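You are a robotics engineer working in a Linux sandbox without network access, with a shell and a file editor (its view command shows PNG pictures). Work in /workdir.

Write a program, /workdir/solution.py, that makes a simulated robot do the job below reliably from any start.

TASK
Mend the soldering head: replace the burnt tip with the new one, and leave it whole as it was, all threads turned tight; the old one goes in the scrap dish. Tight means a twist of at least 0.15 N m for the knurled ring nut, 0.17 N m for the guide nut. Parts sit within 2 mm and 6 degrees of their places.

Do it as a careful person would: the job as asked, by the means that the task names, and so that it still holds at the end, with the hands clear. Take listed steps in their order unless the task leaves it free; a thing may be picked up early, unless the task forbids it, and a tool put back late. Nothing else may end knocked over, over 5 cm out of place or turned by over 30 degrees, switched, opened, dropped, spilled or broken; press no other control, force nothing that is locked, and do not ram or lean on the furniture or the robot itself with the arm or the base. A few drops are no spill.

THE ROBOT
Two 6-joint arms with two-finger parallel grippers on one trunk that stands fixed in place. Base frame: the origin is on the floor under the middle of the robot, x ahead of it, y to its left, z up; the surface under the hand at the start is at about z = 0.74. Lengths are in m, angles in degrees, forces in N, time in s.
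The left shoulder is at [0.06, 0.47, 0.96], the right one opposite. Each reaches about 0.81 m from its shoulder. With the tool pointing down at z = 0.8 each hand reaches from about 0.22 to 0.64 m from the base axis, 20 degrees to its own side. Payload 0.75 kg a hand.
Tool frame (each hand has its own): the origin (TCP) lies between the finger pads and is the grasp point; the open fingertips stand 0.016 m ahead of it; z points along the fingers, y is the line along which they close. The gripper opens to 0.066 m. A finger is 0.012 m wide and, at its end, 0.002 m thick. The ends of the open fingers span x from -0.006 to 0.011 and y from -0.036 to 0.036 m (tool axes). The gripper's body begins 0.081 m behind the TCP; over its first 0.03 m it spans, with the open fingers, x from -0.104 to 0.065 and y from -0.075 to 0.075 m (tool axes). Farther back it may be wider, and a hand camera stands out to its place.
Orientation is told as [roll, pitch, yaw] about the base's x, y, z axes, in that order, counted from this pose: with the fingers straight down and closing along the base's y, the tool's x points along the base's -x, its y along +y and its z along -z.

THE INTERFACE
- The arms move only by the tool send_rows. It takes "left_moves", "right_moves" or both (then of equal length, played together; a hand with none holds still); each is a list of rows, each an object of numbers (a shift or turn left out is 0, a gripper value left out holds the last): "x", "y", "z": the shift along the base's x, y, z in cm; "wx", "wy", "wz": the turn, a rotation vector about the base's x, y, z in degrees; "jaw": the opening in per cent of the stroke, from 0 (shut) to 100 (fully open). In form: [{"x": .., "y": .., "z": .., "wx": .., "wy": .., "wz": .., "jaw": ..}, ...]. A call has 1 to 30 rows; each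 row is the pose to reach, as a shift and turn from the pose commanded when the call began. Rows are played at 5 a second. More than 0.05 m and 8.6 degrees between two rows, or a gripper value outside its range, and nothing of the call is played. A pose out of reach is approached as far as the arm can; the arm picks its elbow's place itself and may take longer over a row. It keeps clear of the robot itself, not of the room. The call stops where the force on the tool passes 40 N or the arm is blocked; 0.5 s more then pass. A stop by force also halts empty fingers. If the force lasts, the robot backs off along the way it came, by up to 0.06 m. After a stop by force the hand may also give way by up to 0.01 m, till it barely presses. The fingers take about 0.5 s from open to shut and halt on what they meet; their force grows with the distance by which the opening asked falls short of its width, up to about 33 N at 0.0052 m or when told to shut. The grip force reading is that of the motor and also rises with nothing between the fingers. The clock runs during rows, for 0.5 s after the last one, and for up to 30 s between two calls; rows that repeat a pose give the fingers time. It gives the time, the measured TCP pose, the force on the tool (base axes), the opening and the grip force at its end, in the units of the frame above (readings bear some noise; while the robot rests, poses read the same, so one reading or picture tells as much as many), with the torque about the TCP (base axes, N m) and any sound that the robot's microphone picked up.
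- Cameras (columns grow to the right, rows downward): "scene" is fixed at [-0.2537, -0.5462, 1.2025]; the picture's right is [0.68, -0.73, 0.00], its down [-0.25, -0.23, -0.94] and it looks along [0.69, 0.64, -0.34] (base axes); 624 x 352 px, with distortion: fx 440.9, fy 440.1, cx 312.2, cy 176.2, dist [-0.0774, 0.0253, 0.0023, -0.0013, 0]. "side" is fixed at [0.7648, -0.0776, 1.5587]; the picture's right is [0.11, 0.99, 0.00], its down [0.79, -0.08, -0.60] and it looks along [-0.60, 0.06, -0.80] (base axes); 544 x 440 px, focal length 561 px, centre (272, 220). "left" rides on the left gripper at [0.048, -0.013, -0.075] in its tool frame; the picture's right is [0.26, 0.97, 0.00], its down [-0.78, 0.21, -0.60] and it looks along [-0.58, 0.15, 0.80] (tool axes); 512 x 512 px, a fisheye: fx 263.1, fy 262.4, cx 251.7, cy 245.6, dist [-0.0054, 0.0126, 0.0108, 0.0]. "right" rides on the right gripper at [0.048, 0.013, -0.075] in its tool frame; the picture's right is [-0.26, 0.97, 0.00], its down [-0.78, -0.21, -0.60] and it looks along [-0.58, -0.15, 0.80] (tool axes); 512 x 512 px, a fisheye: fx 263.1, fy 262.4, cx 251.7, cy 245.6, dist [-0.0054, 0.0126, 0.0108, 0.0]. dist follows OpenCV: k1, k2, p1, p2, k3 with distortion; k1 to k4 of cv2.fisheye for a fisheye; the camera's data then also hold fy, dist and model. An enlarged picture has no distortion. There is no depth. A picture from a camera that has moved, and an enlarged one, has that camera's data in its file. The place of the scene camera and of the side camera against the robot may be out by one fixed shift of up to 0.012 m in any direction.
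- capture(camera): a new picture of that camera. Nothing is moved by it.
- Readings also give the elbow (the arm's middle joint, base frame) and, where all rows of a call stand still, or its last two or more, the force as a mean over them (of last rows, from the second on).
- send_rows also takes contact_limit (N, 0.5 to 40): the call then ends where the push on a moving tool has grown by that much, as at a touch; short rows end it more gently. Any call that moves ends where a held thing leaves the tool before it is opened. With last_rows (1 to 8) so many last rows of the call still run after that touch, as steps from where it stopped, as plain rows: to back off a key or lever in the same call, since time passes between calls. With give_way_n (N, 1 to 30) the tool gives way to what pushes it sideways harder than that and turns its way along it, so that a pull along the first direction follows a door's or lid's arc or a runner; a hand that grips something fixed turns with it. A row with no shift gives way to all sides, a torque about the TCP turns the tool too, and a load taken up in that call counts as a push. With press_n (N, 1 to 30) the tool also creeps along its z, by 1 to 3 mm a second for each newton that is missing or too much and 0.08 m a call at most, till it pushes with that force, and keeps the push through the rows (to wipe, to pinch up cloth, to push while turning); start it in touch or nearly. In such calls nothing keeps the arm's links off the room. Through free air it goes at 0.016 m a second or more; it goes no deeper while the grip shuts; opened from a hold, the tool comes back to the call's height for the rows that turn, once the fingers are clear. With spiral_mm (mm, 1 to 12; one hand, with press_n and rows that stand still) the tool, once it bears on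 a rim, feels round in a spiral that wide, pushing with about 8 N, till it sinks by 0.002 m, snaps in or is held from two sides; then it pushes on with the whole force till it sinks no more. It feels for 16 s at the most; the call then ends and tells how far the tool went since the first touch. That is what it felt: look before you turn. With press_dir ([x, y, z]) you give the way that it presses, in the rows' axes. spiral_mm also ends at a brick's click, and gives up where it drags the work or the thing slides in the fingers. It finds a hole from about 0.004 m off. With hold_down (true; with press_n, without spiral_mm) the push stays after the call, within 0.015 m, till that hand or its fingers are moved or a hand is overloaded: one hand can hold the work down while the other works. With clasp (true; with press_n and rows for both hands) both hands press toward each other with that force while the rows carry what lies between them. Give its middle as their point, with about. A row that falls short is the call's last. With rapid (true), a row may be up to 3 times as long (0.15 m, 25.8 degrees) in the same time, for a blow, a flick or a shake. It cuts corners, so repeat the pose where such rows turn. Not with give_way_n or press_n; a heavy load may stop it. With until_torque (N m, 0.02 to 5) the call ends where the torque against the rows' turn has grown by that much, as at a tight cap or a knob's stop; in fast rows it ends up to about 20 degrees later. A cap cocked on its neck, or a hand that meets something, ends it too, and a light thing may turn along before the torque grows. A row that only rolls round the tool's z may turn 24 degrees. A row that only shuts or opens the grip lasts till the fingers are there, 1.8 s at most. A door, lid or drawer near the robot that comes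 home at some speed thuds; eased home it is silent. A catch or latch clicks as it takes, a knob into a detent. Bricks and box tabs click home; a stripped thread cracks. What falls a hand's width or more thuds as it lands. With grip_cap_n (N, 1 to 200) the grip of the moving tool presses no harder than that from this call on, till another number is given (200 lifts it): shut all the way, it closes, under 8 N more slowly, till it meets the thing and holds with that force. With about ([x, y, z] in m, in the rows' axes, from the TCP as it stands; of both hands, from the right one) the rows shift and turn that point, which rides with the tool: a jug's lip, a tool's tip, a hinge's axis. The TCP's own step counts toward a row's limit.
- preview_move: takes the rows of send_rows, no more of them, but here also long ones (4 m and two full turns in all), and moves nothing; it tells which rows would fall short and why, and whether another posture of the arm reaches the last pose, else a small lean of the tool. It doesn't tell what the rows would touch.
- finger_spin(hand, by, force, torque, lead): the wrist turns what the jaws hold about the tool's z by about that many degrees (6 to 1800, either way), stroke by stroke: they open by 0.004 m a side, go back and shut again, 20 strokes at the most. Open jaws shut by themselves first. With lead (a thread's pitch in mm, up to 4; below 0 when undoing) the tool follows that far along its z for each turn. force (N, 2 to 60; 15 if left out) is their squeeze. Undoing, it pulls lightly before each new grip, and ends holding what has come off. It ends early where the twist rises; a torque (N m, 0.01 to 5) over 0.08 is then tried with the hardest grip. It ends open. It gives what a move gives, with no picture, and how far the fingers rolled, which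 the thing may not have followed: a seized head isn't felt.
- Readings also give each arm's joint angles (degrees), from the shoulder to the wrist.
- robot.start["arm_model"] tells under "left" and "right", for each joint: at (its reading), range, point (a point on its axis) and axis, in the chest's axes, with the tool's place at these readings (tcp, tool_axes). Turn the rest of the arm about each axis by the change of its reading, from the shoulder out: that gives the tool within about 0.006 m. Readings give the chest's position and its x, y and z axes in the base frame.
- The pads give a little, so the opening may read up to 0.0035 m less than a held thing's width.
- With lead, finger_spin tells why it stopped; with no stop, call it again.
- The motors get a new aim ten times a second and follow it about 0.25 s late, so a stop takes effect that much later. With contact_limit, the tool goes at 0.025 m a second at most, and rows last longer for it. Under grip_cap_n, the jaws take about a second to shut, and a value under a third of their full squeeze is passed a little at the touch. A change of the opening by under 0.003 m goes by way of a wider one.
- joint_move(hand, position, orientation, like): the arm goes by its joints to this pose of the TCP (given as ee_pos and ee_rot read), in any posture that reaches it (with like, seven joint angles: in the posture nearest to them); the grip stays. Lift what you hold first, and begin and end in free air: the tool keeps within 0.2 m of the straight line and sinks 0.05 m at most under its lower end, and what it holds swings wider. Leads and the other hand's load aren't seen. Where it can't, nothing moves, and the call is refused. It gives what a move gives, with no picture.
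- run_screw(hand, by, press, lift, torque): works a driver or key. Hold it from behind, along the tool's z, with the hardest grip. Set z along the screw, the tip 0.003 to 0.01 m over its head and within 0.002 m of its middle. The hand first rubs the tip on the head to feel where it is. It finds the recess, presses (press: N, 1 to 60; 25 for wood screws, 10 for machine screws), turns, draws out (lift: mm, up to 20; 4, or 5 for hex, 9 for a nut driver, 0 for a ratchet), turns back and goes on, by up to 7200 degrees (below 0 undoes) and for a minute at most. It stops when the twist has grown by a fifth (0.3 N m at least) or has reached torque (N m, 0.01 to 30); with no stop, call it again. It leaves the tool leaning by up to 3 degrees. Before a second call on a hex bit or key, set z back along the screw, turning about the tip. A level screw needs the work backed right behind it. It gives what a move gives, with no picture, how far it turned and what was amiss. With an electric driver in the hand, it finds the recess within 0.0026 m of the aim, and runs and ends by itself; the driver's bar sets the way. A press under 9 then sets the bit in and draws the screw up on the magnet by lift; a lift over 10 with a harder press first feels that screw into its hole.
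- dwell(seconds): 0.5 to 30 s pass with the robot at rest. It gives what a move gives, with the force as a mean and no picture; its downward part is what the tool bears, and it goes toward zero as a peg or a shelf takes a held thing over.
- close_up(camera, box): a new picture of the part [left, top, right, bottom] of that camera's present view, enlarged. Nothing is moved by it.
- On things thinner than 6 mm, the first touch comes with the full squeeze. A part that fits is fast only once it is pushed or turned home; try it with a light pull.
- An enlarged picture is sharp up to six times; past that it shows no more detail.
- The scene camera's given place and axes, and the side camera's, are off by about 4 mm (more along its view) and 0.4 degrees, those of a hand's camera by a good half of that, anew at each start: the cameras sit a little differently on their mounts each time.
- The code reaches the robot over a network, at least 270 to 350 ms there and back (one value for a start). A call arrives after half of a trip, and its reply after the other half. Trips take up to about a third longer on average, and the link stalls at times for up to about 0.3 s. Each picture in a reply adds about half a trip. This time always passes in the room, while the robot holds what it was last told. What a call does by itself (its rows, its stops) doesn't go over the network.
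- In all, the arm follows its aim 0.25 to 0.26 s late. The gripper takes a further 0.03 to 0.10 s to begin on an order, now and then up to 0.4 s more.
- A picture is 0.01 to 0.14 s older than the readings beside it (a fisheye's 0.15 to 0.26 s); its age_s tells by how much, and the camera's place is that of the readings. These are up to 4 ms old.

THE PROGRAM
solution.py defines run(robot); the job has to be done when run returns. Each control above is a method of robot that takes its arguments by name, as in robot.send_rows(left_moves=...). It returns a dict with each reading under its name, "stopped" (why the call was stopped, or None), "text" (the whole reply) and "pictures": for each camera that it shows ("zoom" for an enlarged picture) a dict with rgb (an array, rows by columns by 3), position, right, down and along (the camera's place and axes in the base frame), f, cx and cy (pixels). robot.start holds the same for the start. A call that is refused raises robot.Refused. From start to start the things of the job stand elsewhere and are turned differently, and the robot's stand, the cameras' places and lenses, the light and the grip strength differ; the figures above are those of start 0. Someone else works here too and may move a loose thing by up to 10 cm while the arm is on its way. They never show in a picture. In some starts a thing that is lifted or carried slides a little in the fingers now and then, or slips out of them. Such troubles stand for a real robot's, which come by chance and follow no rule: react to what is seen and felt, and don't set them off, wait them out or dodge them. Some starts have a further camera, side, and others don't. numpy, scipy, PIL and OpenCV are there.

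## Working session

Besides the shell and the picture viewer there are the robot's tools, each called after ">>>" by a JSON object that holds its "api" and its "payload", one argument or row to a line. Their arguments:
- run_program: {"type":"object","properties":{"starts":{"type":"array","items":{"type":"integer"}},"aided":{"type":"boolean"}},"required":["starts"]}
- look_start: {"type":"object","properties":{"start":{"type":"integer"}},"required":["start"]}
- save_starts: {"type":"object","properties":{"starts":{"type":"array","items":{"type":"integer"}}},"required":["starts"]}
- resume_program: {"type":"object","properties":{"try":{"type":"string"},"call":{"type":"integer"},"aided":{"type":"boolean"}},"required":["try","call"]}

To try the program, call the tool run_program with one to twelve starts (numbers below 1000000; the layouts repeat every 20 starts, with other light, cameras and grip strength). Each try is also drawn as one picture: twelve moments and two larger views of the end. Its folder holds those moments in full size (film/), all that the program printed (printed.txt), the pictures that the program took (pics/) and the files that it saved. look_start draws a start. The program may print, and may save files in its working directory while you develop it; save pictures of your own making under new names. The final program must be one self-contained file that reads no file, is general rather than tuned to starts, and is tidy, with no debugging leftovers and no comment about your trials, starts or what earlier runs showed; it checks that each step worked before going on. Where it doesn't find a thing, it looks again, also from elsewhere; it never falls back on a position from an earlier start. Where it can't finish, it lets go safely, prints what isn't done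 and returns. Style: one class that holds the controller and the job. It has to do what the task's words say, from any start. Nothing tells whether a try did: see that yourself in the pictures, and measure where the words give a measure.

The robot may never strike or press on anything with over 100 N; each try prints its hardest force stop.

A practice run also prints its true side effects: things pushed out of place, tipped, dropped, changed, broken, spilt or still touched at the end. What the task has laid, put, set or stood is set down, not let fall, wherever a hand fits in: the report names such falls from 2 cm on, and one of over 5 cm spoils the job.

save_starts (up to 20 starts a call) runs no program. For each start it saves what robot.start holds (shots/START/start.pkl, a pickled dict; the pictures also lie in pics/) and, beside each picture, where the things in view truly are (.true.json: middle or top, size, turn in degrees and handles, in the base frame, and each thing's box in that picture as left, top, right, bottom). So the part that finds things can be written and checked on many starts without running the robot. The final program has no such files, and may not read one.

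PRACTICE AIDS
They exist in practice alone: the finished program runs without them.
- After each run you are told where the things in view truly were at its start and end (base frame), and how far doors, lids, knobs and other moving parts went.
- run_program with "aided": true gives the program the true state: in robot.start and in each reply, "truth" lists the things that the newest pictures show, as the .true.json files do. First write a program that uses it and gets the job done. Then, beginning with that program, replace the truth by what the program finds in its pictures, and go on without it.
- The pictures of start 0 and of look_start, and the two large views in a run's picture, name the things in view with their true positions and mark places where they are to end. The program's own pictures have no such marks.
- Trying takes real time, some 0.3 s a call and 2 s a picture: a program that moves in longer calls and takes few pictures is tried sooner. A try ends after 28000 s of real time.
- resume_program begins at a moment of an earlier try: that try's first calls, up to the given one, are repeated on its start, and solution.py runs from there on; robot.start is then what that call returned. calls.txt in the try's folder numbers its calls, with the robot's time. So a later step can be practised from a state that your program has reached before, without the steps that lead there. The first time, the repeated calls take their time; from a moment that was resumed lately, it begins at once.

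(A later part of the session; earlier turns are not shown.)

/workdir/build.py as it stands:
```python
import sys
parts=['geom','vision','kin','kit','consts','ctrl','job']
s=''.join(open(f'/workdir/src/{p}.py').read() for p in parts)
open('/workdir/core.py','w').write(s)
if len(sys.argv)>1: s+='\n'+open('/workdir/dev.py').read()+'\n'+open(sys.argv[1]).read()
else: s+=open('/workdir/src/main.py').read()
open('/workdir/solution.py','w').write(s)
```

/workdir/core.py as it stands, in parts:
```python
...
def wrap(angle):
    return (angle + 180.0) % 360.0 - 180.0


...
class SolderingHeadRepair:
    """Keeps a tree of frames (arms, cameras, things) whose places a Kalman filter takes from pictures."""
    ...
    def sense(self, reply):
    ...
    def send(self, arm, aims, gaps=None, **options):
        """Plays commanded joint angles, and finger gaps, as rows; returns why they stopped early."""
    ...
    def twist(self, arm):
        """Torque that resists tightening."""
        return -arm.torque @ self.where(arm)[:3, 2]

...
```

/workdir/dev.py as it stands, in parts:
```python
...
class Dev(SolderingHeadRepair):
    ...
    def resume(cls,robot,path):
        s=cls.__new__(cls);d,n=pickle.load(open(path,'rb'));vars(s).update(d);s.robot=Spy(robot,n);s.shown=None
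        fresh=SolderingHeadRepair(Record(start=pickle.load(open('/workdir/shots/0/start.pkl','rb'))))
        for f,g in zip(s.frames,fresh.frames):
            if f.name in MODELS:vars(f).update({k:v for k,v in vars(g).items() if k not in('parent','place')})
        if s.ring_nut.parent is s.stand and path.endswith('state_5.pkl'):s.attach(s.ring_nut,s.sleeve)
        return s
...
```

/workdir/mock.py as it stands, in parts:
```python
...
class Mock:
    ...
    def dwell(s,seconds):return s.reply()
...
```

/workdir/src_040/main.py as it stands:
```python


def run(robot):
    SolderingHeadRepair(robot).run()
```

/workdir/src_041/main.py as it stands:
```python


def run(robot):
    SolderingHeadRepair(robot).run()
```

```bash
cd /workdir; cat exp17.py; cat dev.py; cat tw.py; cat lg.sh; cat src/kit.py
```

```text
def gauge(s,nut,tag):
    arm,stance=s.plan_turning(nut,1)
    stance=stance@pose(turn=-min(nut.stroke/2,30)*EZ*0)
    s.reach_round(arm,nut,lambda:s.where(s.stand)@stance)
    name=TRUE.get(nut.name,nut.name)
    def read():
        s.robot.capture(camera=arm.name);T=s.robot.truth
        return -SolderingHeadRepair.twist(s,arm),T[name]['yaw']-T['service stand']['yaw']
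    yb=read()[1];start=arm.aim;s.set_gap(arm,0);out=[];y0=read()[1];peak=0;free=[]
    for k in range(40):
        s.send(arm,[arm.aim+1.0*arm.undoing]*2)
        t,y=read();d=wrap(y-y0);out.append('%.2f/%+.0f'%(t,d));peak=max(peak,t)
        if abs(d)>6:free.append(t)
        if len(free)>2:break
    print('GAUGE',tag,nut.name,'peak %.2f free %.2f at grip %+.0f:'%(peak,np.mean(free or [9]),wrap(y0-yb)),' '.join(out))
    s.send(arm,[arm.aim,start,start],[nut.opening]*3)
class G(Dev):
    pictures=False
    def attempt(s,name,step):
        if name=='unscrew the guide nut':gauge(s,s.guide_nut,'as found')
        if name=='unscrew the ring nut':gauge(s,s.ring_nut,'as found')
        ok=super().attempt(name,step)
        if ok and name=='tighten the ring nut':gauge(s,s.ring_nut,'mended');ok=super().attempt(name,step)
        if ok and name=='tighten the guide nut':gauge(s,s.guide_nut,'mended')
        return ok
def run(robot):
    G(robot).run()
import pickle,os,time,glob,traceback
np.set_printoptions(linewidth=200,suppress=True,precision=2)
COLS=[(0,255,0),(0,0,255),(255,0,255),(0,255,255),(255,255,0),(0,128,255),(255,255,255)]
def draw(view,items,scale=1):
    im=cv2.resize(np.clip(view.rgb,0,255).astype(np.uint8)[:,:,::-1],None,fx=scale,fy=scale,interpolation=cv2.INTER_CUBIC)
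    for (place,solids,others),col in zip(items,COLS*5):
        e=outline(view,place,solids,others,7)
        for u in e.pixels: cv2.circle(im,tuple(int(x) for x in np.rint(((u+0.5)*scale-0.5)*16)),9,col,-1,cv2.LINE_AA,4)
    return im
LOG=open('log.txt','w',buffering=1)
def log(*a):print(*a,file=LOG)
class Spy:
    def __init__(s,robot,n=0): s.r=robot;s.n=n;s.start=robot.start;s.Refused=robot.Refused;s.truth={};s.last=robot.start;s.note(robot.start)
    def note(s,r):
        for t in r.get('truth') or []:
            if 'centre' in t:s.truth[t['name']]=dict(t,n=s.n)
    def __getattr__(s,k):
        f=getattr(s.r,k)
        def g(**a):
            s.n+=1;r=f(**a);s.note(r)
            if 't' in r:s.last=r
            if r.get('stopped'):log('  STOP',s.n,k,r['stopped'])
            if 'out of reach' in r['text']:log('  SHORT',s.n,[l for l in r['text'].split('\n') if 'out of reach' in l])
            if 'spiral_mm' in a:log('  SPIRAL',s.n,r['text'][:400].replace('\n',' | '))
            for l in r['text'].split('\n'):
                if 'sound' in l.lower() or 'heard' in l.lower():log('  SOUND',s.n,l)
            return r
        return g
MODELS={'board':'BOARD','stand':'STAND','guide nut':'GUIDE_NUT','wire guide':'GUIDE','ring nut':'RING_NUT','sleeve':'SLEEVE','burnt tip':'TIP','new tip':'TIP','scrap dish':'DISH'}
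TRUE={'stand':'service stand','ring nut':'knurled ring nut','sleeve':'tip sleeve','board':'brown kit board'}
class Dev(SolderingHeadRepair):
    pictures=True;stop_at=99;first=0
    def __init__(s,robot):
        super().__init__(Spy(robot));s.shown=None
    @classmethod
    def resume(cls,robot,path):
        s=cls.__new__(cls);d,n=pickle.load(open(path,'rb'));vars(s).update(d);s.robot=Spy(robot,n);s.shown=None
        fresh=SolderingHeadRepair(Record(start=pickle.load(open('/workdir/shots/0/start.pkl','rb'))))
        for f,g in zip(s.frames,fresh.frames):
            if f.name in MODELS:vars(f).update({k:v for k,v in vars(g).items() if k not in('parent','place')})
        if s.ring_nut.parent is s.stand and path.endswith('state_5.pkl'):s.attach(s.ring_nut,s.sleeve)
        return s
    def mark(s,name):
        s.flush();s.sense(s.robot.dwell(seconds=0.5))
        pickle.dump(({k:v for k,v in vars(s).items() if k not in('robot','shown')},s.robot.n),open(f'state_{name}.pkl','wb'));log('MARK',name,s.robot.n,'t',s.robot.last['t'],'wall',time.strftime('%X'))
    def attempt(s,name,step):
        k=([n for n,_ in s.steps()]+[name]).index(name)
        if k<s.first:return True
        if s.stop_at<=k<13:return False
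        if 0<k<13:s.mark(k)
        log('=====',k,name)
        def logged():
            try:step()
            except Exception as e:
                log('!!!!! TROUBLE',s.robot.n,repr(e),[f'{f.name}:{f.lineno}' for f in traceback.extract_tb(e.__traceback__)][1:]);raise
        ok=super().attempt(name,logged);s.flush();return ok
    def tr(s,f):
        t=s.robot.truth.get(TRUE.get(f.name,f.name));b=s.robot.truth.get('brown kit board')
        if t is None or b is None:return ''
        o=np.array(b['centre'])*[1000,1000,0]+[0,20,0]
        return f"TRUE[{t['n']}] {np.array(t['centre'])*1000-o} yaw {t['yaw']} tilt {t['tilt']}"
    def est(s,f):
        p=inverse(s.where(s.board))@s.where(f);return f"{apply(p,getattr(f,'height',0)/2*EZ)} z {p[:2,2]*57.3} yaw {heading_of(p):.1f}"
    def flush(s):
        if s.shown and s.pictures:
            view,n,th,poses,tag=s.shown
            cv2.imwrite(f'd{n:04d}_{tag}.jpg',draw(view,[(p,so,[t for t in th if t[0] is not p]) for p,so in th]),[1,88])
            pickle.dump(dict(view={k:(cv2.imencode('.png',v.astype(np.uint8))[1] if k=='rgb' else v) for k,v in vars(view).items() if k not in('arm','maps','smooth','fit','of_interest')},poses=poses,gaps={a.name:a.gap for a in s.arms},arm=view.arm.name,truth=dict(s.robot.truth)),open(f'v{n:04d}.pkl','wb'))
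        s.shown=None
    def keep(s,view,tag):
        if s.shown and s.shown[0] is not view:s.flush()
        b=inverse(s.where(view.arm.camera))
        s.shown=(view,view.n,s.in_the_way(view,None),{f.name:b@s.where(f) for f in s.frames},tag)
    def noted(s,arm,picture):
        v=super().noted(arm,picture);v.n=s.robot.n if s.robot.n else 9000+s.arms.index(arm);s.keep(v,arm.name[0]+('w' if v.model else 'z'));return v
    def observe(s,view,body,*a,**k):
        t=time.process_time();p=inverse(s.where(view.arm.camera))@s.where(body)
        ok=super().observe(view,body,*a,**k);f=view.fit
        log(f'{s.robot.n:4d} obs {view.arm.name[0]}{"w" if view.model else "z"} {body.name:10s}','ok ' if ok else 'NO ','ag %.2f n %d sur %.1f'%(f.agreement,f.points,f.surprise),offset(p,f.place,body.middle),'%.1fs'%(time.process_time()-t),*((s.est(body),s.tr(body)) if not body.large and not body.chain else ()))
        s.keep(view,view.arm.name[0]+('w' if view.model else 'z'));return ok
    def state(s,arm,tag=''):
        h=inverse(s.where(s.board))@s.where(arm);log(f'{s.robot.n:4d} {tag:8s} {arm.name[0]} tcp',h[:3,3],'z',h[:2,2]*57.3,'hd %.1f gap %.1f'%(wrap(heading_of(h)+180),arm.gap),'F',arm.force,'M',arm.torque,'q',np.round(arm.joints),'g',s.robot.last.get(arm.name+'_gripper_force'))
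    def settle(s,arm,goal,across,point=(0,0,10),height=1.6):
        n=s.robot.n;m=s.miss(arm,goal,point);super().settle(arm,goal,across,point,height);log(f'{s.robot.n:4d} settle {across} calls {s.robot.n-n}',m,'->',s.miss(arm,goal,point))
    def glide(s,arm,goal,speed=100.0,gap=None,free=True):
        z=s.where(arm)[2,3];super().glide(arm,goal,speed,gap,free)
        if not free or speed!=30 or goal[2,3]>z+8:s.state(arm,'glide');log('        miss',s.miss(arm,s.leant(arm,goal),(0,0,10))[:3])
    def follow(s,arm,path,gap=None,free=True):
        s.fol=(free,path[-1].copy(),arm.lags.copy())
        try:super().follow(arm,path,gap,free)
        finally:s.fol=None
    def send(s,arm,aims,gaps=None,**o):
        q,a=arm.joints.copy(),arm.aim.copy()
        try:return super().send(arm,aims,gaps,**o)
        finally:
            if getattr(s,'fol',None):
                with open('lag.pkl','ab') as f:pickle.dump(dict(n=s.robot.n,arm=arm.name,q0=q,a0=a,aims=np.array(aims),q=arm.joints,fol=s.fol,load=arm.load and arm.load.name,F=arm.force),f)
    def sweep(s,arm,*a,**k):super().sweep(arm,*a,**k);s.state(arm,'sweep')
    def set_gap(s,arm,*a):super().set_gap(arm,*a);s.state(arm,'gap')
    def twist(s,arm):
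        t=super().twist(arm);log(f'{s.robot.n:4d} twist %.3f roll %.1f aim %.1f'%(t,arm.joints[5],arm.aim[5]));return t
    def takes(s,part,place):
        t=time.process_time();r=super().takes(part,place);log('TAKES',part.name,len(r),'%.1fs'%(time.process_time()-t));return r
    def take(s,part,arm,grip):
        g=s.where(part)@grip;log('PLAN',part.name,arm.name,'lean %.0f tool %.0f side %.0f'%(lean_of(grip),lean_of(g),57.3*g[2,1]));super().take(part,arm,grip)
    def put(s,arm,site,spot):
        log('PLAN put',site.frame.name,spot[:3,3],'tilt %.0f tool %.0f'%(tilt_of(spot),lean_of(s.where(site.frame)@spot@inverse(arm.load.place))));super().put(arm,site,spot)
    def plan_turning(s,nut,way):
        r=super().plan_turning(nut,way);log('PLAN turn',nut.name,r[0].name,'lean %.1f hd %.0f'%(lean_of(r[1]),heading_of(r[1])));return r
    def find_again(s,thing):
        log('FIND',s.robot.n,thing.name)
        try:super().find_again(thing)
        except Exception as e:log('!!!!! TROUBLE',s.robot.n,repr(e));raise
        log('FOUND',s.robot.n,thing.name,thing.parent.name,s.est(thing),'tilt %.0f'%tilt_of(thing.place),s.tr(thing))
_search=search
def search(view,back,places,tile,*a):
    t=time.process_time();f=_search(view,back,places,tile,*a)
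    log('search %.1fs'%(time.process_time()-t),*['%.2f/%d%s t%.0f'%(x.agreement,x.points,np.round((inverse(back)@x.place)[:3,3]),tilt_of(inverse(back)@x.place)) for x in f[:4]]);return f
import sys,re,glob
for f in sorted(glob.glob(f'runs/{sys.argv[1]}_start*/log.txt')):
    k=0;T={9:[],12:[]};g=[]
    for l in open(f):
        if l.startswith('====='):k=int(l.split()[1])
        if ' twist ' in l and k in T and 'roll' in l:T[k].append(l.split()[2][:-1])
        m=re.search(r'gap (2[2-5]|17)\.\d F.* g (\d\d\.\d)',l)
        if m:g.append(float(m[2]))
    print(f[5:-8],'grip',max(g or [0]));[print('    ',k,' '.join(T[k][-14:])) for k in T if T[k]]
#!/bin/bash
# lg.sh run start from to : log without the kit observations
awk -v a="$3" -v b="$4" '/^=====/{k=$2} k>=a&&k<=b' runs/$1_start$2/log.txt | grep -v "obs .w board      ok" | grep -v "obs .w stand      ok" | grep -v "^PLAN.*xx" | cut -c1-${W:-200} | sed 's/  */ /g'


# ---------------------------------------------------------------- the kit and the hand
# The board and the stand have their origin on the floor, under the soldering head's axis.

STUD = np.array([0.0, -70.0, 0.0])
HOLDER = np.array([72.0, 165.0, 0.0])
NEW_TIP_BLOCK = np.array([50.0, -180.0, 0.0])
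TABLE_TOP, BOARD_TOP = 740.0, 748.0
NEW_TIP_SEAT = pose(NEW_TIP_BLOCK + BOARD_TOP * EZ)
UPRIGHT = (0, 0)
SPARE_SHELVES = ((60, 215), (-28, 125), (-70, -125), (0, -135), (-60, -215), (0, -245), (75, 115))
OVERHEAD = 925.0    # what moves above this height passes over the whole kit


def block_with_hole(at, radius):
    return [box((at[0] - 20, at[0] + 20), (at[1] - 20, at[1] + 20), (BOARD_TOP, 762)),
            lathe([], [(radius, 762)], at)]


BOARD = [
    box((-109.8, 109.8), (-279.7, 240), (TABLE_TOP, BOARD_TOP), 1.1),
    box((-90.4, 34.4), (110.1, 220.2), (BOARD_TOP, 750.8)),      # pad
    *block_with_hole(HOLDER, 8.3),
    *block_with_hole(NEW_TIP_BLOCK, 6.7),
]
STAND = [
    box((-54, 54), (-83.9, 83.9), (BOARD_TOP, 761.6), 1.0),      # base
    box((-18.95, 18.95), (-24.7, 24.7), (757, 804), 1.25),       # body of the head
    box((19.35, 26.8), (-29.7, 29.7), (761, 775.5)),             # rails
    box((-26.8, -19.35), (-29.7, 29.7), (761, 775.5)),
    box((-7.75, 7.75), (-79.75, -25), (777.7, 793.6)),           # arm and post of the guide
    box((-7.75, 7.75), (-79.75, -46.35), (793, 847.8)),
    lathe([(9, 804), (9, 818), (5.85, 818), (5.85, 830), (5, 830), (5, 832), (2, 832), (2, 856.6), (1.3, 857.4)],
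          [(9, 804), (9, 818), (5, 832)]),                       # collar, thread and heater rod
    lathe([(3, 848), (3, 869), (2, 870)], [(3, 848), (2, 870)], STUD),
    lathe([(2, 848), (2, 854.5), (1, 856)], [(2, 848), (1, 856)], (0, -52, 0)),    # dowel pin
]

# Each loose part has its origin in the middle of its foot.
TIP = [lathe([(6.1, 0.2), (6.1, 1.6), (4.5, 2), (4.5, 44.2), (3.45, 50.6), (0.9, 60)], [(6.1, 0.2)])]
SLEEVE = [lathe([(7.6, 0.2), (7.6, 1.6), (6.2, 2), (6.2, 35.6), (4.8, 36)],
                [(7.6, 0.2), (6.2, 2), (6.2, 35.6), (4.8, 36)])]
RING_NUT = [lathe([(13.1, 0.8), (13.1, 11), (13, 11), (13, 16), (12.5, 16.5)],
                  [(13.1, 0.8), (12.5, 16.5), (6.55, 16.5)])]
GUIDE_NUT = [lathe([(6.9, 0), (6.9, 5.4), (12.5, 5.4), (12.5, 13.5), (11.8, 14)],
                   [(12.5, 5.4), (12.5, 13.5), (3.33, 14.05)])]
WIRE = [(0, 28.8, 34), (0, 28.8, 52.8), (0, 32.8, 56.6), (0, 46.4, 58.4), (0, 66.7, 48.1)]
GUIDE = [box((-9, 9), (-12, 32), (0, 10)), box((-9, 9), (25.7, 32), (9, 34)),
         lathe([], [(2.3, 10)], (0, 18.1, 0)), lathe([], [(3.3, 10)]),
         *(rod(a, b, 1.6) for a, b in zip(WIRE, WIRE[1:]))]
DISH = [box((-46, 46), (-30, 30), (0, 4), creases=False),
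        *(box((-48, 48), (y - 1.8, y + 1.8), (1, 19), 1.0) for y in (-32.5, 32.5)),
        *(box((x - 1.8, x + 1.8), (-32, 32), (1, 19), 1.0) for x in (-48.3, 48.3))]
DISH_MOUTH = lattice(range(-42, 43, 2), range(-26, 27, 2), (18,))
# The stretch of the table on which things are sought; behind it is the space in which the leaflet stands.
TABLE_FRONT, LEAFLET_FRONT = -220.0, 125.0
SURROUNDINGS = [box((-900, 900), (-900, 900), (600, TABLE_TOP)),
                box((LEAFLET_FRONT, 500), (-400, 400), (TABLE_TOP, 1005), top=((284, 500), (-400, 400)))]
# Points on the gripper's body, its camera and the wrist, in the tool frame.
GRIPPER_BODY = np.r_[lattice(np.linspace(-104, 65, 12), np.linspace(-75, 75, 11), (-81, -111)),
                     lattice((35, 62), (-25, 0, 25), (-70,)), lattice((-50, 50), (-50, 50), (-160, -230))]
WRIST = np.array([0.0, 0.0, -200.0])


def resting(spot, floor, heading, rest):
    """Pose of a part on a level floor; `rest` is the tilt of its axis and the height of its origin."""
    return pose((spot[0], spot[1], floor + rest[1]), heading * EZ) @ pose(turn=rest[0] * EY)


def fingers(gap, back=-25.0):
    """The two finger wedges in the tool frame, from their tips to `back`."""
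    share = (16 - back) / 41
    x = (-1.9 - 14.6 * share, 8.0 + 7.9 * share)
    y = np.array([-0.1 + 4.1 * share, 1.7 + 18.7 * share]) + gap / 2
    return [box(x, side * y, (back, 16), top=((-1.9, 8.0), side * (gap / 2 + np.array([-0.1, 1.7]))), creases=False)
            for side in (1, -1)]


def finger_points(gap):
    edges = np.concatenate([finger.edges for finger in fingers(gap, -80)])
    return np.linspace(edges[:, 0], edges[:, 1], 13).reshape(-1, 3)


def pointing(heading, lean=0.0):
    """Tool axes with the fingers down, closing across `heading` and leaning out along it."""
    return (pose(turn=heading * EZ) @ pose(turn=-lean * EY))[:3, :3] @ np.diag([-1.0, 1.0, -1.0])
```

```bash
cd /workdir; for s in 200 201 202 203 206 211; do echo "== $s"; grep GAUGE runs/043_start$s/printed.txt | cut -c1-420; done; python tw.py 043; python tw.py 040
```

```text
== 200
GAUGE as found guide nut peak 0.15 free 0.06 at grip +0: 0.01/+0 0.13/+1 0.05/+2 0.15/+3 0.06/+5 0.12/+5 0.08/+6 0.05/+7 0.08/+8 0.06/+9
GAUGE as found ring nut peak 0.35 free 0.29 at grip +0: 0.15/+0 0.27/+0 0.32/+1 0.31/+2 0.31/+3 0.31/+4 0.33/+5 0.35/+6 0.28/+7 0.28/+8 0.31/+9
GAUGE mended ring nut peak 0.31 free 0.28 at grip +0: 0.17/+0 0.30/+0 0.31/+1 0.30/+2 0.27/+3 0.30/+4 0.28/+5 0.30/+6 0.31/+7 0.27/+8 0.27/+9
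GAUGE mended guide nut peak 0.27 free 0.19 at grip +0: 0.02/+0 0.04/+0 0.03/+0 0.12/+0 0.16/+0 0.22/+0 0.20/+1 0.19/+1 0.25/+2 0.20/+2 0.26/+3 0.27/+4 0.20/+4 0.21/+6 0.23/+7 0.17/+7 0.17/+8
== 201
GAUGE as found guide nut peak 0.12 free 0.07 at grip +0: 0.11/+0 0.12/+2 0.07/+2 0.10/+4 0.08/+4 0.07/+5 0.10/+7 0.04/+8 0.08/+9
GAUGE as found ring nut peak 0.33 free 0.29 at grip +0: 0.07/+0 0.22/+0 0.33/+0 0.33/+2 0.29/+3 0.32/+3 0.32/+4 0.30/+5 0.30/+7 0.28/+8 0.29/+9
GAUGE mended ring nut peak 0.33 free 0.28 at grip +0: -0.01/+0 0.04/+0 0.03/+0 0.05/+0 0.10/+0 0.10/+0 0.16/+0 0.23/+0 0.25/+0 0.22/+0 0.25/+0 0.29/+0 0.29/+1 0.31/+1 0.33/+2 0.30/+2 0.30/+3 0.29/+4 0.32/+5 0.29/+6 0.30/+7 0.28/+8 0.25/+9
GAUGE mended guide nut peak 0.25 free 0.20 at grip +0: 0.06/+0 0.12/+0 0.10/+0 0.09/+0 0.11/+0 0.14/+1 0.17/+1 0.13/+1 0.17/+2 0.19/+2 0.19/+3 0.20/+3 0.21/+4 0.23/+4 0.22/+5 0.25/+6 0.17/+7 0.20/+8 0.22/+9
== 202
GAUGE as found guide nut peak 0.11 free 0.08 at grip +0: 0.11/+0 0.11/+1 0.10/+2 0.11/+3 0.10/+4 0.07/+5 0.05/+6 0.11/+7 0.07/+8 0.07/+9
GAUGE as found ring nut peak 0.38 free 0.26 at grip +0: 0.19/+0 0.25/+0 0.35/+1 0.32/+2 0.24/+3 0.37/+4 0.35/+5 0.27/+6 0.38/+6 0.27/+8 0.26/+9 0.24/+10
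GAUGE mended ring nut peak 0.33 free 0.30 at grip +0: 0.19/+0 0.27/+0 0.30/+0 0.32/+2 0.32/+3 0.32/+4 0.26/+5 0.31/+6 0.33/+7 0.30/+8 0.26/+9
GAUGE mended guide nut peak 0.27 free 0.21 at grip +0: 0.10/+0 0.13/+0 0.15/+0 0.22/+1 0.18/+1 0.21/+2 0.21/+2 0.27/+3 0.25/+4 0.21/+5 0.25/+6 0.23/+7 0.19/+8 0.20/+8
== 203
GAUGE as found guide nut peak 0.12 free 0.08 at grip +0: 0.11/+0 0.11/+1 0.12/+2 0.12/+3 0.09/+4 0.05/+5 0.08/+6 0.07/+7 0.10/+9 0.08/+9
GAUGE as found ring nut peak 0.38 free 0.31 at grip +0: 0.16/+0 0.23/+0 0.34/+1 0.27/+2 0.35/+2 0.33/+4 0.34/+4 0.27/+6 0.38/+6 0.32/+7 0.32/+8 0.28/+9
GAUGE mended ring nut peak 0.35 free 0.29 at grip +0: 0.07/+0 0.12/+0 0.15/+0 -0.01/+0 0.02/+0 0.05/+0 0.14/+0 0.16/+0 0.15/+0 0.23/+0 0.29/+0 0.27/+0 0.28/+1 0.33/+1 0.34/+2 0.04/+5 0.14/+6 0.22/+6 0.35/+6 0.35/+7 0.25/+8 0.27/+9
GAUGE mended guide nut peak 0.26 free 0.19 at grip +0: 0.09/+0 0.17/+0 0.19/+1 0.21/+1 0.20/+2 0.26/+3 0.23/+3 0.22/+5 0.17/+6 0.21/+7 0.18/+8 0.17/+9
== 206
GAUGE as found guide nut peak 0.15 free 0.06 at grip +0: 0.08/+0 0.07/+1 0.11/+2 0.03/+3 0.05/+4 0.15/+5 0.13/+6 0.09/+7 0.05/+8 0.03/+9
GAUGE as found ring nut peak 0.35 free 0.29 at grip +0: 0.16/+0 0.32/+0 0.30/+1 0.35/+2 0.34/+3 0.34/+3 0.29/+5 0.32/+6 0.30/+6 0.28/+8 0.30/+9 0.29/+10
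GAUGE mended ring nut peak 0.30 free 0.04 at grip +0: 0.11/+0 0.16/+0 0.30/+1 0.09/+4 0.07/+4 0.04/+5 0.08/+6 0.05/+7 0.08/+9 -0.01/+10
GAUGE mended guide nut peak 0.26 free 0.21 at grip +0: 0.11/+0 0.19/+1 0.21/+1 0.22/+2 0.26/+3 0.26/+4 0.23/+5 0.22/+5 0.20/+6 0.22/+7 0.20/+8 0.20/+9
== 211
GAUGE as found guide nut peak 0.13 free 0.05 at grip +0: 0.08/+1 0.13/+1 0.11/+3 0.10/+4 0.07/+5 0.04/+6 0.07/+7 0.03/+8 0.04/+9
GAUGE as found ring nut peak 0.34 free 0.28 at grip +0: 0.17/+0 0.23/+0 0.32/+1 0.32/+2 0.30/+3 0.29/+4 0.32/+5 0.34/+5 0.26/+7 0.30/+7 0.29/+8
GAUGE mended ring nut peak 0.21 free 0.05 at grip +0: 0.07/+0 0.15/+0 0.20/+0 0.19/+0 0.20/+0 0.16/+0 0.14/+0 0.07/+0 0.07/+0 0.05/+0 0.13/+0 0.21/+0 0.19/+0 0.21/+0 0.02/+2 0.04/+3 0.06/+4 -0.00/+5 0.06/+6 0.03/+7 0.04/+8 0.07/+9
043_start200 grip 33.7
     9 -0.00 0.02 0.19 0.24 0.28 0.32 0.26 0.34
     12 0.02 0.04 0.00 0.03 0.08 0.06 0.21 0.16 0.14 0.06 0.18 0.28 0.26 0.36
043_start201 grip 33.7
     9 0.02 0.18 0.13 0.16 0.24 0.29 0.26 0.32 0.16 0.15 0.13 0.22 0.31 0.37
     12 0.04 0.05 0.00 0.03 0.05 0.06 0.11 0.06 0.19 0.20 0.24 0.31 0.37
043_start202 grip 33.7
     9 0.03 0.03 0.28 0.29 0.29 0.25 0.28 0.43
     12 0.00 0.05 0.02 0.03 0.01 0.17 0.21 0.21 0.18 0.08 0.20 0.25 0.31 0.33
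043_start203 grip 33.6
     9 0.08 0.04 0.08 0.44 0.41 0.11 0.06 0.18 0.19 0.27 0.33
     12 0.06 0.02 0.02 0.05 0.03 -0.00 0.23 0.29 0.30
043_start206 grip 33.9
     9 0.02 0.04 0.30 0.03 0.10 0.22 0.45 0.23 0.06 0.14 0.30 0.40
     12 0.08 0.01 0.09 0.01 0.07 0.12 0.12 0.16 0.16 0.06 0.14 0.27 0.30 0.36
043_start211 grip 33.5
     9 0.11 -0.00 0.22 0.23 0.04 0.02 0.09 0.41 0.23 0.09 0.03 0.30 0.03 0.33
040_start126 grip 33.6
     9 0.04 0.08 0.24 0.30 0.28
     12 -0.01 0.02 0.04 0.00 0.01 0.07 0.12 0.20 0.24 0.30 0.30
040_start130 grip 33.5
     9 0.05 0.07 0.23 0.30 0.27 0.30
     12 0.02 0.02 0.02 0.05 0.02 0.02 0.14 0.11 0.11 0.17 0.22 0.27 0.29 0.31
040_start135 grip 33.7
     9 -0.00 -0.02 0.16 0.20 0.25 0.28 0.29 0.50
     12 0.02 0.00 0.02 0.02 0.01 0.03 0.08 0.09 0.22 0.34 0.41
040_start180 grip 33.5
     9 0.02 0.08 0.24 0.34
     12 0.01 0.07 0.03 0.03 0.11 0.21 0.18 0.16 0.05 0.21 0.26 0.34
040_start181 grip 33.8
     9 0.05 0.04 0.27 0.02 0.31
     12 0.05 0.02 -0.01 0.02 0.02 0.03 0.17 0.25 0.26 0.32
040_start182 grip 33.5
     9 0.04 0.08 0.16 0.18 0.22 0.23 0.26 0.29 0.41
     12 0.04 0.03 0.08 0.03 0.05 0.22 0.23 0.26 0.27 0.24 0.12 0.09 0.21 0.35
040_start183 grip 33.6
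     9 -0.01 0.00 0.01 0.01 0.09 0.22 0.29 0.28
     12 0.05 0.02 -0.01 0.10 0.13 0.19 0.26 0.25 0.25 0.18 -0.01 0.12 0.16 0.37
040_start184 grip 33.7
     9 0.04 0.00 0.16 0.15 0.21 0.20 0.30 0.31
     12 0.04 0.03 0.04 0.06 0.01 0.06 0.19 0.17 0.30 0.34
040_start185 grip 33.5
     9 0.05 0.03 0.21 0.25 0.24 0.28 0.42
     12 0.01 0.06 0.06 0.08 0.00 0.05 0.05 0.11 0.19 0.22 0.29 0.33
040_start186 grip 33.5
     9 0.00 0.03 0.23 0.02 0.04 0.31 0.50
     12 0.00 0.01 0.05 0.06 0.05 0.05 0.18 0.12 0.11 0.17 0.22 0.23 0.30 0.30
040_start187 grip 33.5
     9 0.05 0.03 0.24 0.27 0.07 0.21 0.54
     12 0.06 0.01 0.04 0.05 0.05 0.02 0.02 0.32 0.38
040_start188 grip 33.6
     9 0.06 0.03 0.20 0.02 0.15 0.22 0.27 0.26 0.33
     12 0.01 0.01 0.01 0.04 0.07 0.06 0.13 0.10 0.14 0.26 0.34
```

```bash
cd /workdir; W=220 ./lg.sh 043 211 9 9 | head -150
```

```text
===== 9 tighten the ring nut
PLAN turn ring nut left lean 0.0 hd -120
 338 glide l tcp [ -1.23 -3.18 941.8 ] z [ 1.43 -0.32] hd -45.6 gap 25.6 F [ 1.4 -0.8 -0.8] M [ 0.04 0.1 -0.01] q [45. 42. 49. -2. 89. -4.] g 0.0
 miss [ 0.63 -0.39 -0.59]
 339 sweep l tcp [ -1.91 -2.88 941.09] z [ 0. -0.06] hd 59.1 gap 25.6 F [ 5.8 -5.9 1.8] M [0.14 0.05 0. ] q [ 45. 43. 47. -1. 91. 101.] g 0.0
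 341 glide l tcp [ -2.11 -1.62 867.83] z [-0.05 -0.05] hd 59.2 gap 33.6 F [ 1.2 -1.8 0.1] M [0.08 0.09 0. ] q [ 45. 45. 58. -1. 79. 101.] g 0.0
 miss [ 0.01 -0.55 -1.83]
 343 obs lz ring nut ok ag 0.56 n 428 sur 1.2 [-0.31 0.27 0.27 -0.03 0.32 0. ] 0.1s [ -2.35 -1.78 837.72] z [0.26 0.01] yaw -1.0 TRUE[343] [ -2. -1. 837.] yaw 111.0 tilt 0
 343 settle 1.5 calls 0 [ 0.07 -0.26 -4.25 0.15 0.14 -0.16] -> [ 0.07 -0.26 -4.25 0.15 0.14 -0.16]
 344 glide l tcp [ -1.84 -1.88 844.51] z [ 0.09 -0.07] hd 59.3 gap 33.6 F [-5. 5.5 -0.9] M [-0.04 -0.13 0. ] q [ 45. 46. 59. -2. 75. 101.] g 0.0
 miss [-0.27 -0.11 -1.01]
 344 settle 0.6 calls 0 [-0.27 -0.11 -1.01 0.07 0.09 -0.22] -> [-0.27 -0.11 -1.01 0.07 0.09 -0.22]
 345 gap l tcp [ -1.95 -1.89 844.71] z [ 0. -0.01] hd 59.3 gap 24.8 F [-0.5 -0.4 0.2] M [0.07 0.21 0.03] q [ 45. 46. 59. -1. 76. 101.] g 32.9
 346 twist 0.001 roll -78.9 aim -79.2
 352 obs lz ring nut ok ag 0.62 n 442 sur 1.0 [-0.17 -0.18 -0.09 0.18 0.12 0.01] 0.1s [ -2.4 -1.44 836.33] z [ 0.32 -0.05] yaw -1.1 TRUE[352] [ -2. -1. 836.] yaw 115.0 tilt 0
 352 settle 0.7 calls 0 [-0.2 0.51 0.07 0.28 0.23 -0.09] -> [-0.2 0.51 0.07 0.28 0.23 -0.09]
 357 obs lz ring nut ok ag 0.62 n 442 sur 0.4 [-0.02 -0.14 0.27 0.03 -0.01 0.01] 0.1s [ -2.36 -1.12 835.27] z [ 0.31 -0.05] yaw -1.1 TRUE[357] [ -2. -1. 835.] yaw -55.0 tilt 0
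 357 settle 0.7 calls 0 [ 0.03 -0.09 -0.78 0.06 0.09 0.07] -> [ 0.03 -0.09 -0.78 0.06 0.09 0.07]
 362 obs lz ring nut ok ag 0.65 n 437 sur 0.3 [-0.02 0.01 0.1 0.07 0.08 0.01] 0.1s [ -2.48 -0.99 834.22] z [ 0.33 -0.06] yaw -1.1 TRUE[362] [ -2. -1. 834.] yaw 132.0 tilt 0
 362 settle 0.7 calls 0 [-0.03 -0.02 -1.13 0.08 0.02 -0.13] -> [-0.03 -0.02 -1.13 0.08 0.02 -0.13]
 363 gap l tcp [ -2.07 -1.24 844.64] z [-0.03 0.08] hd 59.0 gap 24.0 F [-0.4 0.1 1.8] M [0.06 0.18 0.05] q [ 45. 46. 59. -2. 76. 101.] g 33.3
 364 twist 0.040 roll -78.8 aim -79.2
 366 gap l tcp [ -2.26 -1.54 844.06] z [ 0. -0.06] hd 58.9 gap 24.0 F [-0.6 1.2 0.2] M [-0.02 -0.08 -0.02] q [ 45. 46. 59. -1. 76. 101.] g 32.7
 367 twist 0.110 roll -78.4 aim -79.2
 369 gap l tcp [ -1.95 -1.34 843.67] z [-0.06 -0.15] hd 59.0 gap 24.0 F [-4.7 5.2 0.8] M [-0.08 -0.16 0. ] q [ 45. 46. 59. -1. 75. 101.] g 32.9
 STOP 370 send_rows stopped in row 3 (left hand): the torque grew by the amount asked; the commanded pose is now the measured one
 374 obs lz ring nut ok ag 0.62 n 442 sur 0.8 [ 0.11 -0.08 0.48 0.06 0.06 -0.02] 0.1s [ -2.48 -0.92 833.46] z [ 0.34 -0.06] yaw -1.1 TRUE[374] [ -2. -1. 833.] yaw 123.0 tilt 0
 379 settle 0.7 calls 5 [-0.28 -0.82 -0.06 0.01 0.13 -1.69] -> [-0.67 0.55 -0.32 0.23 0.26 -0.12]
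 380 gap l tcp [ -2.22 -1.11 843.7 ] z [ 0.02 -0.06] hd 58.8 gap 24.8 F [ 2.5 -2.8 -0.2] M [0.08 0.04 0. ] q [ 45. 46. 59. -2. 75. 100.] g 33.1
 381 twist -0.000 roll 96.8 aim 96.4
 382 twist 0.220 roll 93.9 aim 92.4
 383 twist 0.230 roll 90.3 aim 88.4
 384 twist 0.040 roll 84.6 aim 84.4
 385 twist 0.020 roll 80.6 aim 80.4
 386 twist 0.090 roll 76.8 aim 76.4
 387 twist 0.410 roll 75.2 aim 72.4
PLAN turn ring nut left lean 0.0 hd 60
 389 glide l tcp [ -2.39 -0.9 942.35] z [-0.07 -0.19] hd 58.4 gap 34.0 F [-3.1 2.7 -1.4] M [-0.05 -0.11 -0.02] q [ 45. 43. 47. -1. 91. 100.] g 0.1
 miss [ 0.14 0.6 -1.4 ]
 391 sweep l tcp [ -1.49 -0.89 939.29] z [-0.11 0.31] hd -121.3 gap 34.0 F [-1.1 1.9 -1.2] M [-0.05 0. 0.04] q [ 45. 43. 47. -2. 92. -80.] g 0.0
 393 glide l tcp [ -1.7 -1.48 867.9 ] z [ 0.22 -0.24] hd -121.0 gap 34.0 F [-2.7 1.8 -1.4] M [-0.14 -0.09 -0.04] q [ 45. 45. 58. -1. 79. -79.] g 0.1
 miss [-0.7 0.01 -1.9 ]
 395 obs lz ring nut ok ag 0.58 n 429 sur 1.1 [ 0.07 -0.08 0.09 0.22 0.24 0.01] 0.1s [ -2.34 -1.65 833.01] z [0. 0.] yaw -1.1 TRUE[395] [ -2. -1. 833.] yaw 107.0 tilt 0
 395 settle 1.5 calls 0 [ 0.2 -0.11 -4.3 0.13 0.22 -0.06] -> [ 0.2 -0.11 -4.3 0.13 0.22 -0.06]
 396 glide l tcp [ -1.79 -1.67 843.92] z [ 0.14 -0.16] hd -121.1 gap 34.0 F [-0.4 -1.5 0. ] M [ 0.03 -0.01 0. ] q [ 45. 46. 59. -1. 76. -79.] g 0.1
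 miss [-0.61 0.1 -0.42]
 397 settle 0.6 calls 1 [-0.61 0.1 -0.42 0.16 0.13 -0.09] -> [-0.61 0.1 -0.52 0.16 0.13 -0.09]
 399 gap l tcp [ -1.99 -1.67 844.11] z [ 0.05 -0.11] hd -121.1 gap 24.8 F [-3.2 2.2 -0.6] M [-0.09 -0.16 0.04] q [ 45. 47. 59. -1. 76. -79.] g 33.0
MARK 9 446 t 786.2 wall 10:48:50
===== 9 tighten the ring nut
PLAN turn ring nut left lean 0.0 hd -120
 447 glide l tcp [ -2.5 -2.67 938.45] z [-0.26 -0.19] hd -121.2 gap 34.0 F [-1.7 2.3 -3.2] M [-0.16 -0.08 -0.01] q [ 45. 43. 47. -1. 91. -80.] g 0.1
 miss [0.55 0.07 2.51]
 449 sweep l tcp [ -1.12 -0.95 943.33] z [0.34 0. ] hd 59.2 gap 34.0 F [-0.6 1.5 -1.5] M [ 0.05 -0.03 0.01] q [ 45. 43. 47. -2. 92. 101.] g 0.1
 451 glide l tcp [ -2.09 -0.52 866.7 ] z [0.17 0.07] hd 59.0 gap 34.0 F [-4.6 4.7 -1.7] M [-0.07 -0.12 -0.02] q [ 45. 45. 58. -2. 79. 101.] g 0.0
 miss [-0.28 -1.1 -0.7 ]
 453 obs lz ring nut ok ag 0.55 n 425 sur 2.7 [-0.39 0.25 0.61 -0.07 -0.02 -0. ] 0.1s [ -2.39 -1.35 833.05] z [0. 0.] yaw -1.1 TRUE[453] [ -2. -1. 833.] yaw 116.0 tilt 0
 453 settle 1.5 calls 0 [-0.24 -0.84 -3.54 0.05 0.21 -0.06] -> [-0.24 -0.84 -3.54 0.05 0.21 -0.06]
 454 glide l tcp [ -2. -1.32 843.91] z [ 0.04 -0. ] hd 59.1 gap 34.0 F [-4.6 4.1 -0.7] M [-0.09 -0.15 -0.01] q [ 45. 46. 59. -1. 76. 101.] g 0.1
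 miss [-0.31 -0.15 -0.41]
 454 settle 0.6 calls 0 [-0.31 -0.15 -0.41 0. 0.04 -0.15] -> [-0.31 -0.15 -0.41 0. 0.04 -0.15]
 455 gap l tcp [ -2.11 -1.32 844. ] z [0.1 0.08] hd 59.1 gap 24.8 F [-0.3 0.7 0.4] M [-0.09 0.04 0. ] q [ 45. 46. 59. -2. 76. 101.] g 33.5
 STOP 456 send_rows stopped in row 3 (left hand): the torque grew by the amount asked; the commanded pose is now the measured one
 460 obs lz ring nut ok ag 0.63 n 441 sur 1.6 [-0.23 -0.06 0.61 -0.01 0.21 0.01] 0.1s [ -2.52 -1.01 833.27] z [0. 0.] yaw -1.1 TRUE[460] [ -2. -1. 833.] yaw 117.0 tilt 0
 461 settle 0.7 calls 1 [-0.99 -0.33 -1.71 -0.18 0.44 -1.08] -> [-0.48 -0.24 0.28 -0.08 -0.11 -0.09]
 462 gap l tcp [ -1.67 -0.92 843.22] z [-0.02 0.03] hd 59.0 gap 24.8 F [ 4.9 -5.1 2.3] M [ 0.26 0.3 -0.05] q [ 45. 47. 59. -1. 76. 101.] g 32.8
 463 twist 0.230 roll 98.1 aim 96.5
 464 twist 0.090 roll 93.3 aim 92.5
 465 twist 0.030 roll 88.9 aim 88.5
 466 twist 0.300 roll 86.9 aim 84.5
 467 twist 0.030 roll 81.1 aim 80.5
 468 twist 0.330 roll 78.6 aim 76.5
MARK 10 470 t 825.3 wall 10:49:50
```

```bash
cd /workdir; for r in "043 206" "040 181" "040 186" "040 187" "040 180"; do set -- $r; echo "== $r"; W=120 ./lg.sh $1 $2 9 9 | grep -E "twist|gap |STOP|MARK" | grep -v "glide\|sweep" | cut -c1-110 | tail -14; done; ls runs/043_start211 | grep -v "^[dv][0-9]" 
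```

```text
== 043 206
 382 twist 0.100 roll 86.4 aim 85.6
 383 twist 0.220 roll 83.1 aim 81.6
 384 twist 0.459 roll 80.8 aim 77.6
 396 gap l tcp [ -5.31 -1.68 844.47] z [ 0.22 -0.09] hd -121.5 gap 24.8 F [-0.9 1.7 -0.1] M [-0.16 -0.06 0.04]
MARK 9 419 t 756.3 wall 10:47:27
 431 gap l tcp [ -5.81 -1.43 843.38] z [0.07 0.44] hd 58.0 gap 24.0 F [-0.1 -0.8 0. ] M [-0.04 0.02 0. ] q [40
 STOP 432 send_rows stopped in row 3 (left hand): the torque grew by the amount asked; the commanded pose is n
 438 gap l tcp [ -5.75 -2.26 843.22] z [-0.12 0.08] hd 58.1 gap 25.0 F [ 1.1 0. -0.1] M [0.22 0.14 0. ] q [40.
 439 twist 0.230 roll 95.0 aim 93.6
 440 twist 0.060 roll 90.3 aim 89.6
 441 twist 0.140 roll 87.2 aim 85.6
 442 twist 0.300 roll 83.8 aim 81.6
 443 twist 0.400 roll 80.9 aim 77.6
MARK 10 445 t 797.2 wall 10:48:16
== 040 181
 427 gap l tcp [ -0.65 -0.23 844.02] z [0.12 0.02] hd 30.3 gap 23.9 F [ 0.8 -0.5 0. ] M [ 0.03 0.02 -0.01] q [
 428 twist 0.050 roll -99.0 aim -99.6
 447 gap l tcp [ -0.54 0.59 844.3 ] z [-0.09 0.08] hd 30.1 gap 24.2 F [-2.4 1.6 -0.8] M [ 0.1 0.02 -0.06] q [
 448 twist 0.040 roll -99.1 aim -99.7
 450 gap l tcp [ -0.62 0.49 846.9 ] z [-0.03 -0. ] hd 30.1 gap 24.2 F [ 1.6 -0.7 6.6] M [0.38 0.18 0.01] q [50
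 STOP 451 send_rows stopped in row 15 (left hand): the torque grew by the amount asked; the commanded pose is 
 458 gap l tcp [ -0.56 1.1 842.21] z [-0.04 -0.05] hd 30.4 gap 24.2 F [ 2.7 -3.4 -1. ] M [ 0.08 -0.03 0.03] q 
 459 twist 0.270 roll 78.4 aim 76.3
 460 twist 0.020 roll 72.5 aim 72.3
 461 twist 0.310 roll 70.3 aim 68.3
MARK 10 463 t 892.5 wall 08:06:19
== 040 186
 285 gap l tcp [ -2.74 -3.78 844.27] z [-0.31 0.09] hd 63.0 gap 23.8 F [ 1.2 -1.8 0.2] M [-0.02 -0.04 0. ] q [
 286 twist 0.001 roll -76.7 aim -77.0
 303 gap l tcp [ -2.87 -1.86 843.4 ] z [-0.36 0.51] hd 63.0 gap 24.3 F [ 2.5 -2.7 0.3] M [-0.06 -0.02 0.03] q 
 304 twist 0.032 roll -76.7 aim -77.0
 306 gap l tcp [ -2.96 -1.66 843.12] z [-0.4 0.65] hd 63.2 gap 24.0 F [-0.8 -0.1 -0.3] M [-0.23 -0.15 0.06] q 
 307 twist 0.233 roll -75.0 aim -77.0
 312 gap l tcp [ -2.96 -1.51 843.16] z [-0.4 0.65] hd 63.9 gap 24.3 F [-0.1 -0.5 -0.8] M [0.11 0.18 0.08] q [ 
 313 twist 0.020 roll 99.8 aim 99.6
 314 twist 0.049 roll 95.9 aim 95.6
 315 twist 0.311 roll 93.9 aim 91.6
 316 twist 0.501 roll 91.1 aim 87.6
MARK 10 318 t 665.6 wall 08:00:39
== 040 187
 267 gap l tcp [ -2.76 -2.29 844.63] z [-0.1 -0.12] hd 59.8 gap 23.9 F [0.2 0.3 0.1] M [ 0.09 0.16 -0.01] q [ 
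 268 twist 0.050 roll -79.0 aim -79.5
 290 gap l tcp [ -3. -1.82 844.3 ] z [-0.08 0.05] hd 59.8 gap 23.9 F [ 0.7 -0.7 0. ] M [0.08 0.14 0.05] q [ 41
 291 twist 0.030 roll -79.0 aim -79.4
 293 gap l tcp [ -2.81 -1.79 843.68] z [0.02 0.23] hd 59.7 gap 23.9 F [-2.8 1.9 0. ] M [ 0. -0.02 0.02] q [ 4
 STOP 294 send_rows stopped in row 15 (left hand): the torque grew by the amount asked; the commanded pose is 
 300 gap l tcp [ -2.82 -1.56 842.06] z [-0.11 -0.03] hd 59.9 gap 23.9 F [ 0.9 -0.8 -0.1] M [0.08 0.14 0.09] q 
 301 twist 0.240 roll 98.3 aim 96.4
 302 twist 0.279 roll 94.1 aim 92.4
 303 twist 0.070 roll 88.9 aim 88.4
 304 twist 0.210 roll 86.3 aim 84.4
 305 twist 0.549 roll 83.7 aim 80.4
MARK 10 307 t 630.6 wall 07:59:56
== 040 180
 277 gap l tcp [ -2.51 0.47 842.5 ] z [-0.08 0.09] hd 31.0 gap 24.2 F [-2.1 2.2 0.2] M [-0.15 -0.01 0.02] q [
 278 twist 0.020 roll -95.7 aim -96.0
 295 gap l tcp [ -2.6 1.08 842.47] z [-0.01 0. ] hd 30.7 gap 23.9 F [ 0.1 0.9 -0.2] M [ 0.01 -0.11 -0.08] q [
 296 twist 0.080 roll -95.5 aim -96.0
 298 gap l tcp [ -2.81 1.08 842.47] z [-0.01 0. ] hd 30.8 gap 23.8 F [ 0.4 -1.9 0.7] M [ 0.23 0.06 -0.05] q [
 STOP 299 send_rows stopped in row 15 (left hand): the torque grew by the amount asked; the commanded pose is 
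 305 gap l tcp [ -2.69 1.03 842.2 ] z [-0.16 0.03] hd 31.3 gap 23.9 F [-1.6 0.2 -0.6] M [ 0.13 -0.07 0.07] q [
 306 twist 0.241 roll 82.0 aim 80.2
 307 twist 0.340 roll 78.3 aim 76.2
MARK 10 309 t 638.9 wall 08:00:52
calls.txt
film
film.png
lag.pkl
log.txt
pics
printed.txt
solution.py
state_1.pkl
state_10.pkl
state_11.pkl
state_2.pkl
state_3.pkl
state_4.pkl
state_5.pkl
state_6.pkl
state_7.pkl
state_8.pkl
state_9.pkl
```

```bash
cd /workdir; cat > exp18.py <<'EOF'
def run(robot):
    s=Dev.resume(robot,'/workdir/runs/040_start181/state_9.pkl');s.pictures=False
    s.sense(s.robot.dwell(seconds=0.5))
    arm=min(s.arms,key=lambda a:abs(a.gap-24)+(0 if abs(a.joints[0]-10)>3 else 50))
    arm.aim=arm.joints+arm.lags.mean(0)
    def read():
        s.robot.capture(camera=arm.name);T=s.robot.truth
        y=lambda n:T[n]['yaw'] if n in T else 0
        return SolderingHeadRepair.twist(s,arm),y('knurled ring nut')-y('service stand'),y('service stand'),y('tip sleeve')-y('service stand'),y('new tip')-y('service stand')
    _,r0,s0,v0,t0=read();q0=arm.joints[5]
    for way,n in((-1,40),(1,24)):
        high=0
        for k in range(n):
            s.send(arm,[arm.aim+way*2.0*arm.undoing]*2)
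            t,r,st,v,tp=read()
            print('%+d twist %.2f roll %.1f lag %.1f ring %+.0f stand %+.0f sleeve %+.0f tip %+.0f gap %.1f'%(way,t,arm.joints[5]-q0,arm.aim[5]-arm.joints[5],wrap(r-r0),wrap(st-s0),wrap(v-v0),wrap(tp-t0),arm.gap),arm.force)
            if way<0 and (t>0.75 or abs(wrap(st-s0))>5):break
EOF
python build.py exp18.py; grep -o '"name": "[^"]*"' shots/0/pics/*left*.true.json 2>/dev/null | sort | uniq | head -20
```

```text
"name": "brown kit board"
"name": "burnt tip"
"name": "guide nut"
"name": "knurled ring nut"
"name": "new tip"
"name": "scrap dish"
"name": "service stand"
"name": "soldering head leaflet"
"name": "tip sleeve"
"name": "wire guide"
```

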